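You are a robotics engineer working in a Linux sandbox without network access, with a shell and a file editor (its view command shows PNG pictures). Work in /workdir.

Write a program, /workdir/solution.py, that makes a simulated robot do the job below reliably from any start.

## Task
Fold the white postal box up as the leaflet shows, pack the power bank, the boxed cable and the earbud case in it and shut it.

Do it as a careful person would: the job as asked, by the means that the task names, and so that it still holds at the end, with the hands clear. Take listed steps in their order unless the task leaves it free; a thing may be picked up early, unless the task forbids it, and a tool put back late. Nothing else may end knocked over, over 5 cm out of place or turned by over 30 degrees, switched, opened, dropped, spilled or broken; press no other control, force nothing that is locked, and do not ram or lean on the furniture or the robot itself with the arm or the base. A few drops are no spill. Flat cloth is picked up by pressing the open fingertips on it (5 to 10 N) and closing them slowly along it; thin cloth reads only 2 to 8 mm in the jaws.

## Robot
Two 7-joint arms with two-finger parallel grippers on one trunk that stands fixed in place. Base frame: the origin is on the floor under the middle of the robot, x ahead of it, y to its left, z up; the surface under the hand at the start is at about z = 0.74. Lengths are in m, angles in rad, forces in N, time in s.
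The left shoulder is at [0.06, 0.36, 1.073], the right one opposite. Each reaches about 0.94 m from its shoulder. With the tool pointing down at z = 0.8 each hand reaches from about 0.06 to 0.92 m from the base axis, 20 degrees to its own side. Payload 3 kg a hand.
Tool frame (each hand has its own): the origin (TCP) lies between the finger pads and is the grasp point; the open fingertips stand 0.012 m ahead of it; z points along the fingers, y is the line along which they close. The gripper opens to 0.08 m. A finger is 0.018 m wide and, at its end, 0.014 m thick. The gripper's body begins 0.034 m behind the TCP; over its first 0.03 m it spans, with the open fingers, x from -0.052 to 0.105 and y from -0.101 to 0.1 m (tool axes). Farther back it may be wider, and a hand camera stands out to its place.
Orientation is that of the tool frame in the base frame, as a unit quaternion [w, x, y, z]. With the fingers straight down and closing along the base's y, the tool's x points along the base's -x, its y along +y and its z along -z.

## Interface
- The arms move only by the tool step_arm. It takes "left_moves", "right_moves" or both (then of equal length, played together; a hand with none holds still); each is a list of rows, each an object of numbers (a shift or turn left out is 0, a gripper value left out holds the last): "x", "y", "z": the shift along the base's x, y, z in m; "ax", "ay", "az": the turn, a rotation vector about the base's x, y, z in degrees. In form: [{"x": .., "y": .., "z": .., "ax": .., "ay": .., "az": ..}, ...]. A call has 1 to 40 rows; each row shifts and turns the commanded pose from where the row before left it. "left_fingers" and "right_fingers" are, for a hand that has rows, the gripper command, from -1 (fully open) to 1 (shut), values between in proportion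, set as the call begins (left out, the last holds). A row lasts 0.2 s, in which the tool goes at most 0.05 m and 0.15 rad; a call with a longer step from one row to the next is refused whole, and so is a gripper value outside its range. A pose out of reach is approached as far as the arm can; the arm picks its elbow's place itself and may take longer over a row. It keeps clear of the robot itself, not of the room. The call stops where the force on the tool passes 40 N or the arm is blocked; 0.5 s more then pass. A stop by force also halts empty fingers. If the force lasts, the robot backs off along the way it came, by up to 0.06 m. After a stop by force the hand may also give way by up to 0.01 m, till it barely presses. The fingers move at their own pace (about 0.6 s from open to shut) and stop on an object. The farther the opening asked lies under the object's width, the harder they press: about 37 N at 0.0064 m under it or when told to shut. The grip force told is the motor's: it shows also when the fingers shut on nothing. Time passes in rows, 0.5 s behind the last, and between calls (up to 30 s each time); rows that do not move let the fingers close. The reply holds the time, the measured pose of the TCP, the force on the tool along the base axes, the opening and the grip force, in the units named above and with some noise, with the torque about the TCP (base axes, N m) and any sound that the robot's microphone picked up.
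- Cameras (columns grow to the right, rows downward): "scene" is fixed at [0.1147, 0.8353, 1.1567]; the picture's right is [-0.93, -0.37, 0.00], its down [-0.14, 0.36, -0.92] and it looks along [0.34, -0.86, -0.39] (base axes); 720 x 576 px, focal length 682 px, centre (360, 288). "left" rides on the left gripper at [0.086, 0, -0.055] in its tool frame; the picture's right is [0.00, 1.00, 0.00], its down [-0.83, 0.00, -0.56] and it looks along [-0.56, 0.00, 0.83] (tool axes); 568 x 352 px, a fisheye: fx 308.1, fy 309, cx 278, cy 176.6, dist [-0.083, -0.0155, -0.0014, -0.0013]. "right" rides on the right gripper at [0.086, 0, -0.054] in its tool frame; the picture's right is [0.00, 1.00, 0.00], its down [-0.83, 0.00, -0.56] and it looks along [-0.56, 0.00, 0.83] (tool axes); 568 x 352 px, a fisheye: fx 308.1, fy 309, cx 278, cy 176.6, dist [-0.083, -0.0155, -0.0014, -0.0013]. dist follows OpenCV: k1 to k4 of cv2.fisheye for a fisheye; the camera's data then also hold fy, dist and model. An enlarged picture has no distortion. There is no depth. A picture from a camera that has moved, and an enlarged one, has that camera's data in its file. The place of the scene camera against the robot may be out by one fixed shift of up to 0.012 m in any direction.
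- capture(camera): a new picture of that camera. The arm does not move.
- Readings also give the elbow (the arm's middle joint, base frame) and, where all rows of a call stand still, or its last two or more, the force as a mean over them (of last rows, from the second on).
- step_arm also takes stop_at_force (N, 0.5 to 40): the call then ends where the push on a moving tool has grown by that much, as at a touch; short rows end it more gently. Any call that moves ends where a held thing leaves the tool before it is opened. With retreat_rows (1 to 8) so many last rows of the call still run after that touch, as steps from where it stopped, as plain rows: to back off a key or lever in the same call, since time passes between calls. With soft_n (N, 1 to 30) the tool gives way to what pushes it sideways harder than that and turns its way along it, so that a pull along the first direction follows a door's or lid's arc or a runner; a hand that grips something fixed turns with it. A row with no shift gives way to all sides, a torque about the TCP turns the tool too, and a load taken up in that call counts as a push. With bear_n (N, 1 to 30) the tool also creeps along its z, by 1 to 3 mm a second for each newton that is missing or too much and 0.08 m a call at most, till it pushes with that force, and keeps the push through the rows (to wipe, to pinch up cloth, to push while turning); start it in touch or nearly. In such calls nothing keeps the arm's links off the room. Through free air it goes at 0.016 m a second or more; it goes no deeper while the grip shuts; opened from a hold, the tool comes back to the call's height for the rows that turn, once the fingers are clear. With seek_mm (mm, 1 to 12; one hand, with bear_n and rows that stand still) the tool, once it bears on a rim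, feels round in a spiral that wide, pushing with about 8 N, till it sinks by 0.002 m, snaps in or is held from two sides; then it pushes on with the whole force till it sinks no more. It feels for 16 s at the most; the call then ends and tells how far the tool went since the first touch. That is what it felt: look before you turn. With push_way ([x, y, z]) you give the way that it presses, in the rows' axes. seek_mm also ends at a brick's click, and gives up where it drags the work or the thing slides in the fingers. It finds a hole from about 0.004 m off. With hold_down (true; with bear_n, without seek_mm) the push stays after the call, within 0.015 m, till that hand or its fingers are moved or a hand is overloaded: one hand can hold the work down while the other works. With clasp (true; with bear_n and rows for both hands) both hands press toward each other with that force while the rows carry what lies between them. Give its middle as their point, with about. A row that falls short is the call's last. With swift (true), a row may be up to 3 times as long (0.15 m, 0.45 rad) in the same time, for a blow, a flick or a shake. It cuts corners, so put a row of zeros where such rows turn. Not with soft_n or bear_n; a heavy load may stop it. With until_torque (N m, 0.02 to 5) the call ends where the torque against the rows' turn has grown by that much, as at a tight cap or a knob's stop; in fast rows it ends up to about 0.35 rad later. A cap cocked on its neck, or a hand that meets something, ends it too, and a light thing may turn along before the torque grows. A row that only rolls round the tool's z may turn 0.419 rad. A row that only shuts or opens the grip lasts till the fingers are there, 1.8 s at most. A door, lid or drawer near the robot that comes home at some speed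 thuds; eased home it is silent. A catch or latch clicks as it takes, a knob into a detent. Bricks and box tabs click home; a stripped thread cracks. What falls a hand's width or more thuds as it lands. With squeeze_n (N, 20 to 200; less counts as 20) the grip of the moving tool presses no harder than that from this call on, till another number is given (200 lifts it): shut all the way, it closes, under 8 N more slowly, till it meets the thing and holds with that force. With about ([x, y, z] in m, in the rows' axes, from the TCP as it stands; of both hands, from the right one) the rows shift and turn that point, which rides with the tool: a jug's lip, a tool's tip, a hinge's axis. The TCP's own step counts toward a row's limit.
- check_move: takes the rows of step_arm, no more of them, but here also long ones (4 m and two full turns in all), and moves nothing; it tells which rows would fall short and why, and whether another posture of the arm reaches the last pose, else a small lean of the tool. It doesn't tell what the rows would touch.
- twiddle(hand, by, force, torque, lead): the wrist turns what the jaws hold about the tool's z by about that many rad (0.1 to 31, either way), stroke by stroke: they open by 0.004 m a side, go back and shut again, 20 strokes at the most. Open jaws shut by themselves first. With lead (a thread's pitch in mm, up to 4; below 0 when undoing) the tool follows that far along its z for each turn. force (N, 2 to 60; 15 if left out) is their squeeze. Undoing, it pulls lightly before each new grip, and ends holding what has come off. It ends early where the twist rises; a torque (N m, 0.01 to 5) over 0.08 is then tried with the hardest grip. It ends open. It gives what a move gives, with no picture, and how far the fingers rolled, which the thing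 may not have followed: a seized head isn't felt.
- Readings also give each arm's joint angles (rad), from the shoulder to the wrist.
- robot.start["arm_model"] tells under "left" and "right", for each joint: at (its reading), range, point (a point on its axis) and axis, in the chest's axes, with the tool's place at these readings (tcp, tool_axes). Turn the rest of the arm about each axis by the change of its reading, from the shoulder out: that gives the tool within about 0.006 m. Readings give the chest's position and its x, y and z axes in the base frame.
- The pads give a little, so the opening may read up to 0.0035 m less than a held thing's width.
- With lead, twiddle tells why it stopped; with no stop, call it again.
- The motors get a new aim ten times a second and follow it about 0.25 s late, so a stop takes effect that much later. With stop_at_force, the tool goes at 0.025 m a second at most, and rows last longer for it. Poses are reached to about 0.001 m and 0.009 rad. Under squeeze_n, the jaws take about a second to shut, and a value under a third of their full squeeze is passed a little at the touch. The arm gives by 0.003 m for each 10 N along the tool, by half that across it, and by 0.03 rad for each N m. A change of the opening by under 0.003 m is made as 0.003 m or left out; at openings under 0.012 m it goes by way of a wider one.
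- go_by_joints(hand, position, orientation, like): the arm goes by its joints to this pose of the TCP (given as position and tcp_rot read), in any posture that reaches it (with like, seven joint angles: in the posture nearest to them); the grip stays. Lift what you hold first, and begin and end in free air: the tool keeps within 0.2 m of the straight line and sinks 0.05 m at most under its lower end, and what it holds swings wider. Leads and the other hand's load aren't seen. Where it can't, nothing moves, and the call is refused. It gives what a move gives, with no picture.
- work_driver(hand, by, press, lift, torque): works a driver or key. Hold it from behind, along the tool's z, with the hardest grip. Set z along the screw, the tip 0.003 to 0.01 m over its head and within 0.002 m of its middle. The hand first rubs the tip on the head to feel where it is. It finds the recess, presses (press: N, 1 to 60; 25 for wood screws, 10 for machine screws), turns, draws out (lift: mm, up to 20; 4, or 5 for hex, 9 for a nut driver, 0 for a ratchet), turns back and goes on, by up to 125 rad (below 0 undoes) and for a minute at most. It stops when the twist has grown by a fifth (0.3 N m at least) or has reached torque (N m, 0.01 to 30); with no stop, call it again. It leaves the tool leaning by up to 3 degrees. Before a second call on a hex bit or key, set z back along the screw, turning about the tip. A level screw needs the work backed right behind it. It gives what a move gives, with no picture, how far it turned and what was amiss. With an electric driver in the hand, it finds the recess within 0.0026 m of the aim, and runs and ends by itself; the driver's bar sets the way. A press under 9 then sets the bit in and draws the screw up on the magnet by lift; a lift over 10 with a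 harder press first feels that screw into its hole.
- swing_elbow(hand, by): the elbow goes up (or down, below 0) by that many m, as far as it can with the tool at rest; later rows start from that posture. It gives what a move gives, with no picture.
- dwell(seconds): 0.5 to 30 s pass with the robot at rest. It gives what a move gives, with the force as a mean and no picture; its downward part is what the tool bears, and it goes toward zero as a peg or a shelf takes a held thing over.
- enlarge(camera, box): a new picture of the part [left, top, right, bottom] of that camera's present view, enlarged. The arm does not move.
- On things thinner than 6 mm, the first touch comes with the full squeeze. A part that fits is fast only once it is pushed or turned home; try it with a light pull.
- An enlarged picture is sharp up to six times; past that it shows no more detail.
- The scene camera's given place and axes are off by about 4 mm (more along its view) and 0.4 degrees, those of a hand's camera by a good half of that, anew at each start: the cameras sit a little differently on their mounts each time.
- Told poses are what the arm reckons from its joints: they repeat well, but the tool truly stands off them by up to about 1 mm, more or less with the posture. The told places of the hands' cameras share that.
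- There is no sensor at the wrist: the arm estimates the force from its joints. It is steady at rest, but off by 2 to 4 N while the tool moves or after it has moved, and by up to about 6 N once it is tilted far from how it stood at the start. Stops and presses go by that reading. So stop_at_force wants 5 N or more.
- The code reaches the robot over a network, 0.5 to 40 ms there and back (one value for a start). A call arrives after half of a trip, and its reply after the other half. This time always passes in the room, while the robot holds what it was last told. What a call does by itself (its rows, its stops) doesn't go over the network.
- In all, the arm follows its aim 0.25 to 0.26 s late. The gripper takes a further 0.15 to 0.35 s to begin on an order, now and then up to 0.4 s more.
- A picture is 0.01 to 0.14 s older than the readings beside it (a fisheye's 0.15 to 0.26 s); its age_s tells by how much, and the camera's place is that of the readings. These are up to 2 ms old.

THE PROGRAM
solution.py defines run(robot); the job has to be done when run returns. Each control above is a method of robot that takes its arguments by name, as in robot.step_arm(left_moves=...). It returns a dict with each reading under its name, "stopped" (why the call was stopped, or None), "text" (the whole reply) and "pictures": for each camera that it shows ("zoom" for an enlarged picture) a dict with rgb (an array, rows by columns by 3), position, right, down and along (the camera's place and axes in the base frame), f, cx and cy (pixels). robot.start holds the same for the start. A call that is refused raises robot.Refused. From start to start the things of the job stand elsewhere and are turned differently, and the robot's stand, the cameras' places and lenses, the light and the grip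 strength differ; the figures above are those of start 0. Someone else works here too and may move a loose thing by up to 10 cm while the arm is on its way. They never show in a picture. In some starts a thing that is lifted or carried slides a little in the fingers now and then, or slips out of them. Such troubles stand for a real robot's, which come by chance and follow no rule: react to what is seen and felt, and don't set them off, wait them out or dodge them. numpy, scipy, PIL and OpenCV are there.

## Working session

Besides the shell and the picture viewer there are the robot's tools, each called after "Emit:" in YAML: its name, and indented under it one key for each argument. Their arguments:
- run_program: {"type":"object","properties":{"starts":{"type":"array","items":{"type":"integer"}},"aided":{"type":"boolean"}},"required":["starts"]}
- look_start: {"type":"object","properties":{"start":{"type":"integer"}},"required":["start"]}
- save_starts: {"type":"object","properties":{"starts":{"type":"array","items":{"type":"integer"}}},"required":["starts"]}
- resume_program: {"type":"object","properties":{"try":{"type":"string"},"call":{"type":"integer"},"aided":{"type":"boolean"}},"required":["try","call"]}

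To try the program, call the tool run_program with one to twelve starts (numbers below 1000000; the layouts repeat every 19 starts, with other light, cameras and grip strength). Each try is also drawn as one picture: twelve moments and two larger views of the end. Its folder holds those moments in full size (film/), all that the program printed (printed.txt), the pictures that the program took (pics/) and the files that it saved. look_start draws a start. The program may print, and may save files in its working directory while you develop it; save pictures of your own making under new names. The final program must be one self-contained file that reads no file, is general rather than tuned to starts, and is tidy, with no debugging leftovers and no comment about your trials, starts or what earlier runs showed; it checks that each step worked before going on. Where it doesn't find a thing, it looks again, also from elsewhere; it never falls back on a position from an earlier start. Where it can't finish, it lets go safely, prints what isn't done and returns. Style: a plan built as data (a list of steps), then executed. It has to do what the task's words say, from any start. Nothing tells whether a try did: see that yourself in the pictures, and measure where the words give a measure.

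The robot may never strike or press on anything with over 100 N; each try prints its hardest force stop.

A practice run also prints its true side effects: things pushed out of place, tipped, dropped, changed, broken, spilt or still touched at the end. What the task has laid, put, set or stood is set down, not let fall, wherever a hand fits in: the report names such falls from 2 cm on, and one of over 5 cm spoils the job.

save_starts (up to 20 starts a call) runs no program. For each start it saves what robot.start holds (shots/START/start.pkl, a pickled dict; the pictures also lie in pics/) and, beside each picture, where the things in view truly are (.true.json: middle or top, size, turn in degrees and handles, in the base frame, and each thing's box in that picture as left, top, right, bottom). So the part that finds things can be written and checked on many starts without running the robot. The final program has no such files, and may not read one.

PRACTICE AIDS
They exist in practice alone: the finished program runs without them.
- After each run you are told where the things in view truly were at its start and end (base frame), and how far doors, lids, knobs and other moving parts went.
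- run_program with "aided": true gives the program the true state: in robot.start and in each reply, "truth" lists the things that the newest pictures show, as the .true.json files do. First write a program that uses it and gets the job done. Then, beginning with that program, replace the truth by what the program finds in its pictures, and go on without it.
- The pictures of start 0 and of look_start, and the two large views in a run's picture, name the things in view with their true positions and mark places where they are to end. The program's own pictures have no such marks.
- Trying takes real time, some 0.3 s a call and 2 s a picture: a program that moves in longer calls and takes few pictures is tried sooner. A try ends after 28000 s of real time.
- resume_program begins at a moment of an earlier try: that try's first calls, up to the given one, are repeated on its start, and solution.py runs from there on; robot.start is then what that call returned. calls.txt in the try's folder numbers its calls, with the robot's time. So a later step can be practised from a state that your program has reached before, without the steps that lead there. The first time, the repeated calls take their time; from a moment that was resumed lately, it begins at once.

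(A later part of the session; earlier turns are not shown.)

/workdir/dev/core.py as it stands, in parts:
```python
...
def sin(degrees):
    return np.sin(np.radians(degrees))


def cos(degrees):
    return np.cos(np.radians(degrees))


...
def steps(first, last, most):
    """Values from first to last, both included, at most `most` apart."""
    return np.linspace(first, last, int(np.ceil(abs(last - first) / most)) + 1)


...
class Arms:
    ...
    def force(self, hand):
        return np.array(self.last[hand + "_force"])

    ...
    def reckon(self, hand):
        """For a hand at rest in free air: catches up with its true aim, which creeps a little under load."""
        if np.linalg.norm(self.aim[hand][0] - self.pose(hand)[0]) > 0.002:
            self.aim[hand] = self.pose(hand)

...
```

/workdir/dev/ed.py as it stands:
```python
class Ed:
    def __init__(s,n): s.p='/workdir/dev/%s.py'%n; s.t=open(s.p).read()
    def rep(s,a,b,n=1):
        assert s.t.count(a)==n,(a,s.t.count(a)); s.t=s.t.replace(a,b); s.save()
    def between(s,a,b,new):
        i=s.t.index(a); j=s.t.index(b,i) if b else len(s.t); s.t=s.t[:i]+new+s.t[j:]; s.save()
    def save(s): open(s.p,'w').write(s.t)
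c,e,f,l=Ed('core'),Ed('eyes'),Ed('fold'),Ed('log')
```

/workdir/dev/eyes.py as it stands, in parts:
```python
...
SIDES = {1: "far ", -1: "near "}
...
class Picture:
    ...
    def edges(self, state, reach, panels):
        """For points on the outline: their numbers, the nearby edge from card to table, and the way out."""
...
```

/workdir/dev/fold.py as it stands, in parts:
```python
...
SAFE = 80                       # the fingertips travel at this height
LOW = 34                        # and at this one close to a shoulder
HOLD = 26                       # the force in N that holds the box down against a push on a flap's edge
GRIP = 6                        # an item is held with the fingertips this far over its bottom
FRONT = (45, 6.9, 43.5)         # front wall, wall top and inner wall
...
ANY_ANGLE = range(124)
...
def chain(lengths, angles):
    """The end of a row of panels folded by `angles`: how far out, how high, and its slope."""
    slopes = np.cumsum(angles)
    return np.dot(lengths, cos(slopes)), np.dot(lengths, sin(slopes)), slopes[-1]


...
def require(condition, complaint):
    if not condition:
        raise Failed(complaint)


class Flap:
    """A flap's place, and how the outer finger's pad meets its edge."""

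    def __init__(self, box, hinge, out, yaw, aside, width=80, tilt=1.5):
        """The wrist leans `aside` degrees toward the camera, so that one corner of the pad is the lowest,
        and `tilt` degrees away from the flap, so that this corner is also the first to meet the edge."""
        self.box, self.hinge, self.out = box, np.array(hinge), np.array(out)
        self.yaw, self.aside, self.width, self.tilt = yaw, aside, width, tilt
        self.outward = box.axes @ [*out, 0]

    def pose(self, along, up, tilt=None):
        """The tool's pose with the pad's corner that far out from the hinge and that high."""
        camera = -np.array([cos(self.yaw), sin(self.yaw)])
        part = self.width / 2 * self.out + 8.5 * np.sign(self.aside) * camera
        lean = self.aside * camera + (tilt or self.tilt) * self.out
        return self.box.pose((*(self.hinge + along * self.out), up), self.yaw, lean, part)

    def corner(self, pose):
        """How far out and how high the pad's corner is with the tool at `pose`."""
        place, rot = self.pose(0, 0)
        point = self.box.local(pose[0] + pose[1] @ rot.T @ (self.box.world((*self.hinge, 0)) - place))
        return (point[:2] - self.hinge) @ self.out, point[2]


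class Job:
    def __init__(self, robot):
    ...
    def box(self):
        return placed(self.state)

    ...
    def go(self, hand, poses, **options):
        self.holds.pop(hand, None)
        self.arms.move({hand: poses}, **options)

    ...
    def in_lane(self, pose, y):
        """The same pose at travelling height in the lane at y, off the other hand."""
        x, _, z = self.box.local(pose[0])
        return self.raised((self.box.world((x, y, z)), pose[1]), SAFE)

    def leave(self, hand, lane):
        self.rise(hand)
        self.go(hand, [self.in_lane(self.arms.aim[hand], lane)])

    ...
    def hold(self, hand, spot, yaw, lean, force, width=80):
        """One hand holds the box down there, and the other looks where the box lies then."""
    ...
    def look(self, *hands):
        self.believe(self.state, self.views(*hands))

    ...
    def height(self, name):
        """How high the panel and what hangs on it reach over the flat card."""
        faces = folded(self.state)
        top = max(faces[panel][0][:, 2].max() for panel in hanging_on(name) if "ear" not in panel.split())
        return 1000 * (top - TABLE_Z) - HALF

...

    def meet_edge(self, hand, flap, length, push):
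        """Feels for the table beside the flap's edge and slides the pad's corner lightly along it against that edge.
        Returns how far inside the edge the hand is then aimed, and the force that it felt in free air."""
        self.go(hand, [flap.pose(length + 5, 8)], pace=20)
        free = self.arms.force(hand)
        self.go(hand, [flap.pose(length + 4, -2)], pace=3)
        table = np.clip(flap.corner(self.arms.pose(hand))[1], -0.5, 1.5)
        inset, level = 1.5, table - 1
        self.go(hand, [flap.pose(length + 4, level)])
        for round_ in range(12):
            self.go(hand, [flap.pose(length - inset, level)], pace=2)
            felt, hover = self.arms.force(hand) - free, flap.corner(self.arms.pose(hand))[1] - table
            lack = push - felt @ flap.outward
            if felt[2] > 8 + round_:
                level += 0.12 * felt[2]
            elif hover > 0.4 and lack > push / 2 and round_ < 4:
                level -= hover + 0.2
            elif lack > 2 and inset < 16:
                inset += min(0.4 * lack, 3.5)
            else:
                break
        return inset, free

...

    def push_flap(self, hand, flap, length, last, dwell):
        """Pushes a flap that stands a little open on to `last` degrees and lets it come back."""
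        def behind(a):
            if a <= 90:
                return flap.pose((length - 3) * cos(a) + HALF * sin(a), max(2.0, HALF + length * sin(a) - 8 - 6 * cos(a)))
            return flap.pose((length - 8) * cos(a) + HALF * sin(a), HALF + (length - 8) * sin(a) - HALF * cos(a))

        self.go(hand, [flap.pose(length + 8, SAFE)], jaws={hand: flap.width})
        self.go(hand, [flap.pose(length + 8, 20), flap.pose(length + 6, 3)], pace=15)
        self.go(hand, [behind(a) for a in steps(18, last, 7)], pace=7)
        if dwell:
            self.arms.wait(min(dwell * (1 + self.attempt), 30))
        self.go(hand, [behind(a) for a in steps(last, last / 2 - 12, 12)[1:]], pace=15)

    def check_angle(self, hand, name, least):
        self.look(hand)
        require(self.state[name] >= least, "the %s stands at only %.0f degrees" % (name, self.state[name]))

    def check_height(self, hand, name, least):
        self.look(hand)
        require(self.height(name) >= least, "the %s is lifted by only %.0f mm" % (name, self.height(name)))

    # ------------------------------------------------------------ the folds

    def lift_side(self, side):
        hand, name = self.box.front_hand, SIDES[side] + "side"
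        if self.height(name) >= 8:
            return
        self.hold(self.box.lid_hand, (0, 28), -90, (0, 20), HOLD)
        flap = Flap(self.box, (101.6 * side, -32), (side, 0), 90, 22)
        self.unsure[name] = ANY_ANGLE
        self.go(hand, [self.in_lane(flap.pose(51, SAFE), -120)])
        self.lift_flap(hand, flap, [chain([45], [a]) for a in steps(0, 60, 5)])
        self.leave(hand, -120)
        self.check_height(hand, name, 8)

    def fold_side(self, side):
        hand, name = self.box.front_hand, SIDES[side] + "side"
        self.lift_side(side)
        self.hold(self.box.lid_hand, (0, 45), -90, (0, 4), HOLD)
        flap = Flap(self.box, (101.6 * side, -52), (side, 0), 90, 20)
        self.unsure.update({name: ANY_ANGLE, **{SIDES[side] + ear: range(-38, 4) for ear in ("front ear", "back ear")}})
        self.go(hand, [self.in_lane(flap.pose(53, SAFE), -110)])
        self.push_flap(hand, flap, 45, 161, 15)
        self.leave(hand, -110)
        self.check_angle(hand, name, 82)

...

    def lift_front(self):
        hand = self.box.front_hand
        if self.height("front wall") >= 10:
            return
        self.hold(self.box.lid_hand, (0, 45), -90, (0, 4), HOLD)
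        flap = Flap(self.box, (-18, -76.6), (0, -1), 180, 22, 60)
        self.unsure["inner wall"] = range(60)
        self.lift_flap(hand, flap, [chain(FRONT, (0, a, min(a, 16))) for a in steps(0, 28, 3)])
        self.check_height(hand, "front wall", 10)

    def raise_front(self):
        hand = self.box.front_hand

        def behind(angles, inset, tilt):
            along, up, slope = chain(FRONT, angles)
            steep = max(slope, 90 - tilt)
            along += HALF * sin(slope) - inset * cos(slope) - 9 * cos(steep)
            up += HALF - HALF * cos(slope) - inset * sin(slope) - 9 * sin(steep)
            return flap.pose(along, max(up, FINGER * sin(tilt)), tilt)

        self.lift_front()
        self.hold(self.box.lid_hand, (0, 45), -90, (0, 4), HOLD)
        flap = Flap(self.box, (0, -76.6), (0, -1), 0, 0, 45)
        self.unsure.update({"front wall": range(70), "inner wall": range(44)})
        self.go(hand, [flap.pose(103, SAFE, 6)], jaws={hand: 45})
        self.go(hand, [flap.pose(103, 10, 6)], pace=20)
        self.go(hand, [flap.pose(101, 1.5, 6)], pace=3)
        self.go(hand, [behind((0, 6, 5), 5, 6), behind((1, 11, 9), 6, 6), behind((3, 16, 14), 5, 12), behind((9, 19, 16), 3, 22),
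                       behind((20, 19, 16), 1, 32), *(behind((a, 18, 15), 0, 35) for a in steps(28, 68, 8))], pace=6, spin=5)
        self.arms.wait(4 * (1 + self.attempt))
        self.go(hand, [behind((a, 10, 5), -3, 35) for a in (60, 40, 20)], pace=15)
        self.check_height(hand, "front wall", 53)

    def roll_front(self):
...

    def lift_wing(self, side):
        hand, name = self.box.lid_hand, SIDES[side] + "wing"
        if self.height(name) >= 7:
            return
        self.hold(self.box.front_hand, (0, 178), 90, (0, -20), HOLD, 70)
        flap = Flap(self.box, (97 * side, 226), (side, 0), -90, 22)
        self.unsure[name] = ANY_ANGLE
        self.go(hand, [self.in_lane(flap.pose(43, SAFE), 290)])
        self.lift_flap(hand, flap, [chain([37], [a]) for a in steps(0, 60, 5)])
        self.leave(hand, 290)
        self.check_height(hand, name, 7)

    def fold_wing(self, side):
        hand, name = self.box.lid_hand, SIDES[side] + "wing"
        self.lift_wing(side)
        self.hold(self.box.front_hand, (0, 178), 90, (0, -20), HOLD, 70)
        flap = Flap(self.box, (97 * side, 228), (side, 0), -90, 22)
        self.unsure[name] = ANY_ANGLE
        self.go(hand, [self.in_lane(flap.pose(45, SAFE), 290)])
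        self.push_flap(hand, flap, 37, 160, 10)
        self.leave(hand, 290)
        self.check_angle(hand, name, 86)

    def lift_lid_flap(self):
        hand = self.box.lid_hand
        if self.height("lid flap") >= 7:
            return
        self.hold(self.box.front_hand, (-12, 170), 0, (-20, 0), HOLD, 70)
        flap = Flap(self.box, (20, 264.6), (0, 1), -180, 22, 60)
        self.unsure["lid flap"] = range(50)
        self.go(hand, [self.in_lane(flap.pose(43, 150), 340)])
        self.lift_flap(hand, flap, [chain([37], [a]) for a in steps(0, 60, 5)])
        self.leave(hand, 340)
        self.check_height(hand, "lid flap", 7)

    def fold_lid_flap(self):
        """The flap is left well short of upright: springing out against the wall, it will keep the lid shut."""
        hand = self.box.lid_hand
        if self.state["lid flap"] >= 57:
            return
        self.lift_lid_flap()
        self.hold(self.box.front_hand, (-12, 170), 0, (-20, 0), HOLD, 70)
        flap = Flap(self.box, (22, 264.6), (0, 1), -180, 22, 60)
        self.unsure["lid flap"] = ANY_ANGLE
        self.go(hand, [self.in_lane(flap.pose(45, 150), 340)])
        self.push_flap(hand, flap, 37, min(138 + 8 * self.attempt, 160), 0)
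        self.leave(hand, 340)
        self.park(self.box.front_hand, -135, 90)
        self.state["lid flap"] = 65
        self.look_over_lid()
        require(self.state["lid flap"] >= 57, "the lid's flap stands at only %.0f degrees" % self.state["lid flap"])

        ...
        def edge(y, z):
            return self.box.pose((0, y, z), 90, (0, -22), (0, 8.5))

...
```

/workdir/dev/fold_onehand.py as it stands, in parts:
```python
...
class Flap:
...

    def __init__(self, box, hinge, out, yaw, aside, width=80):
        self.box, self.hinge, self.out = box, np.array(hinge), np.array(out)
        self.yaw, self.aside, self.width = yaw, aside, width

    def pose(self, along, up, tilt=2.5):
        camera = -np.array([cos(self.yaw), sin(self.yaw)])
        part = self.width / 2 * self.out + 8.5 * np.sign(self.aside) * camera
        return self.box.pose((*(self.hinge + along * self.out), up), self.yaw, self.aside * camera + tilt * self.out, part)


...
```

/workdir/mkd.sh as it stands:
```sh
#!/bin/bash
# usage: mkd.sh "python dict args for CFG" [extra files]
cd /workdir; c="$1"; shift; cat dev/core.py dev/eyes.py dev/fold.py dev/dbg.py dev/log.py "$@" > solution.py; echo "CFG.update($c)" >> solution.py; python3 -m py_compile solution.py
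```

```bash
cd /workdir && python3 - <<'P'
exec(open('/workdir/dev/ed.py').read())
f.rep('''    def __init__(self, box, hinge, out, yaw, aside, width=80, tilt=1.5):
        """The wrist leans `aside` degrees toward the camera, so that one corner of the pad is the lowest,
        and `tilt` degrees away from the flap, so that this corner is also the first to meet the edge."""
        self.box, self.hinge, self.out = box, np.array(hinge), np.array(out)
        self.yaw, self.aside, self.width, self.tilt = yaw, aside, width, tilt
''','''    def __init__(self, box, hinge, out, yaw, aside, width=80):
        """The wrist leans `aside` degrees toward the camera, so that one corner of the pad is the lowest."""
        self.box, self.hinge, self.out = box, np.array(hinge), np.array(out)
        self.yaw, self.aside, self.width = yaw, aside, width
''')
f.rep('''    def pose(self, along, up, tilt=None):
        """The tool's pose with the pad's corner that far out from the hinge and that high."""
''','''    def pose(self, along, up, tilt=2.5):
        """The tool's pose with the pad's corner that far out from the hinge and that high.
        The wrist is tilted a little away from the flap, so that this corner bites into its edge."""
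''')
f.rep("(tilt or self.tilt) * self.out","tilt * self.out")
f.between('''    def meet_edge(self''','''    def push_flap(self''','''    def meet_edge(self, hand, flap, length):
        """Feels for the table beside the flap's edge and slides the pad's corner lightly along it against that edge.
        Returns how far inside the edge the hand is then aimed."""
        self.go(hand, [flap.pose(length + 6, SAFE)], jaws={hand: flap.width}, rest=1)
        self.arms.reckon(hand)
        self.go(hand, [flap.pose(length + 5, 8)], pace=20)
        free = self.arms.force(hand)
        self.go(hand, [flap.pose(length + 4, -1.8)], pace=3)
        inset, level = 1.5, np.clip(flap.corner(self.arms.pose(hand))[1], -0.3, 1.7) - 1
        self.go(hand, [flap.pose(length + 4, level)])
        while inset < 16:
            self.go(hand, [flap.pose(length - inset, level)], pace=2)
            felt = self.arms.force(hand) - free
            lack = PUSH - felt @ flap.outward
            if lack < 2:
                break
            inset, level = inset + min(0.4 * lack, 3), level + np.clip(0.2 * (felt[2] - 4), -0.8, 1.2)
        return inset

    def lift_flap(self, hand, flap, edges):
        """Pushes the pad against the flap's edge and takes it along `edges` by friction."""
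        length, give, path = edges[0][0], 0.45 * PUSH, []
        inset = self.meet_edge(hand, flap, length)
        for along, up, slope in edges[1:]:
            deep, lead = give + min(slope / 6, 6), min(slope / 4, 4)
            path.append(flap.pose(along - deep * cos(slope) - lead * sin(slope) + give - inset,
                                  up - deep * sin(slope) + lead * cos(slope) - 0.5))
        self.go(hand, path, pace=6)
        self.go(hand, [flap.pose(length + 6, 0.7 * up)], pace=10)

    def strokes(self, name, least):
        """Calls for strokes, each from a fresh hold, till the panel's edge stays `least` mm over the table."""
        for stroke in range(3):
            if self.height(name) < least:
                self.holds.clear()
                yield stroke
        require(self.height(name) >= least, "the %s is lifted by only %.0f mm" % (name, self.height(name)))

''')
f.rep('''HOLD = 26                       # the force in N that holds the box down against a push on a flap's edge
''','''PUSH = 15                       # the force in N against a flap's edge that lifts it by friction
HOLD = 26                       # and the force that holds the box down meanwhile
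''')
f.between('''    def check_height(self''','''    # ------------------------------------------------------------ the folds''','')
f.between('''    def lift_side(self''','''    def fold_side(self''','''    def lift_side(self, side):
        hand, name = self.box.front_hand, SIDES[side] + "side"
        for _ in self.strokes(name, 8):
            self.hold(self.box.lid_hand, (0, 28), -90, (0, 20), HOLD)
            flap = Flap(self.box, (101.6 * side, -32), (side, 0), 90, 22)
            self.unsure[name] = ANY_ANGLE
            self.go(hand, [self.in_lane(flap.pose(51, SAFE), -120)])
            self.lift_flap(hand, flap, [chain([45], [a]) for a in steps(0, 60, 2.5)])
            self.leave(hand, -120)
            self.look(hand)

''')
f.between('''    def lift_front(self''','''    def raise_front(self''','''    def lift_front(self):
        hand = self.box.front_hand
        for _ in self.strokes("front wall", 10):
            self.hold(self.box.lid_hand, (0, 45), -90, (0, 4), HOLD)
            flap = Flap(self.box, (-18, -76.6), (0, -1), 180, 22, 60)
            self.unsure["inner wall"] = range(60)
            self.lift_flap(hand, flap, [chain(FRONT, (0, a, min(a, 16))) for a in steps(0, 28, 1.6)])
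            self.look(hand)

''')
f.rep('''        self.check_height(hand, "front wall", 53)
''','''        self.look(hand)
        require(self.height("front wall") >= 53, "the front wall doesn't stay raised")
''')
f.between('''    def lift_wing(self''','''    def fold_wing(self''','''    def lift_wing(self, side):
        hand, name = self.box.lid_hand, SIDES[side] + "wing"
        for _ in self.strokes(name, 7):
            self.hold(self.box.front_hand, (0, 178), 90, (0, -20), HOLD, 70)
            flap = Flap(self.box, (97 * side, 226), (side, 0), -90, 22)
            self.unsure[name] = ANY_ANGLE
            self.go(hand, [self.in_lane(flap.pose(43, SAFE), 290)])
            self.lift_flap(hand, flap, [chain([37], [a]) for a in steps(0, 60, 2.5)])
            self.leave(hand, 290)
            self.look(hand)

''')
f.between('''    def lift_lid_flap(self''','''    def fold_lid_flap(self''','''    def lift_lid_flap(self):
        hand = self.box.lid_hand
        for _ in self.strokes("lid flap", 7):
            self.hold(self.box.front_hand, (-12, 170), 0, (-20, 0), HOLD, 70)
            flap = Flap(self.box, (20, 264.6), (0, 1), -180, 22, 60)
            self.unsure["lid flap"] = range(50)
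            self.go(hand, [self.in_lane(flap.pose(43, 150), 340)])
            self.lift_flap(hand, flap, [chain([37], [a]) for a in steps(0, 60, 2.5)])
            self.leave(hand, 340)
            self.look(hand)

''')
P
grep -n "flap.pose(\|brace.pose(" dev/fold.py | cut -c1-150 | head -40; grep -B4 -h "near the robot" runs/127*/log.txt | cut -c1-200 | tail -6
```

```text
494:        self.go(hand, [flap.pose(length + 6, SAFE)], jaws={hand: flap.width}, rest=1)
496:        self.go(hand, [flap.pose(length + 5, 8)], pace=20)
498:        self.go(hand, [flap.pose(length + 4, -1.8)], pace=3)
500:        self.go(hand, [flap.pose(length + 4, level)])
502:            self.go(hand, [flap.pose(length - inset, level)], pace=2)
516:            path.append(flap.pose(along - deep * cos(slope) - lead * sin(slope) + give - inset,
519:        self.go(hand, [flap.pose(length + 6, 0.7 * up)], pace=10)
533:                return flap.pose((length - 3) * cos(a) + HALF * sin(a), max(2.0, HALF + length * sin(a) - 8 - 6 * cos(a)))
534:            return flap.pose((length - 8) * cos(a) + HALF * sin(a), HALF + (length - 8) * sin(a) - HALF * cos(a))
536:        self.go(hand, [flap.pose(length + 8, SAFE)], jaws={hand: flap.width})
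537:        self.go(hand, [flap.pose(length + 8, 20), flap.pose(length + 6, 3)], pace=15)
555:            self.go(hand, [self.in_lane(flap.pose(51, SAFE), -120)])
566:        self.go(hand, [self.in_lane(flap.pose(53, SAFE), -110)])
611:            return flap.pose(along, max(up, FINGER * sin(tilt)), tilt)
617:        self.go(hand, [flap.pose(103, SAFE, 6)], jaws={hand: 45})
618:        self.go(hand, [flap.pose(103, 10, 6)], pace=20)
619:        self.go(hand, [flap.pose(101, 1.5, 6)], pace=3)
694:            self.go(hand, [self.in_lane(flap.pose(43, SAFE), 290)])
705:        self.go(hand, [self.in_lane(flap.pose(45, SAFE), 290)])
716:            self.go(hand, [self.in_lane(flap.pose(43, 150), 340)])
730:        self.go(hand, [self.in_lane(flap.pose(45, 150), 340)])
792:            return flap.pose(along - inset * cos(steep) + (HALF + gap) * sin(steep),
801:        self.go(hand, [*path, flap.pose(11, 48, 47), flap.pose(10, 39, 48), flap.pose(1.4, 39, 48)], pace=8, spin=4)
812:        self.go(other, [brace.pose(1.4, 35, 28)], pace=4, spin=3)
815:        self.arms.move({hand: [edge(-62, 56), edge(-66, 56)], other: [brace.pose(1.4, 33, 18)]}, pace=1.5, spin=2)
817:        self.go(other, [brace.pose(1.4, 34, 9)], pace=2, spin=2)
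102 t152 step *L [-0.8 28.9 14.2] F[1 1 0] o80   e57 j0.8 e44 j0.8
103 t153 step *L [-0.8 28.9 14.2] F[1 1 0] o80   e57 j0.8 e44 j0.8
104 t154 step *L [-0.1 28.1  5.7] F[ 3  2 23] o80   e57 j0.8 e44 j0.8
   AGREE [  200.9 55645.    216. ]
106 t156 step *W [ -78.  -120.6  110.6] F[-1  1 -2] o80 d[ 35.2 -95.   25.1] row 4 (right hand): the arm was blocked (arm near the robot's bo  e57 j0.8 e38 j0.1
```

```bash
cd /workdir && ./mkd.sh "last=99"
```

```text
(no output)
```

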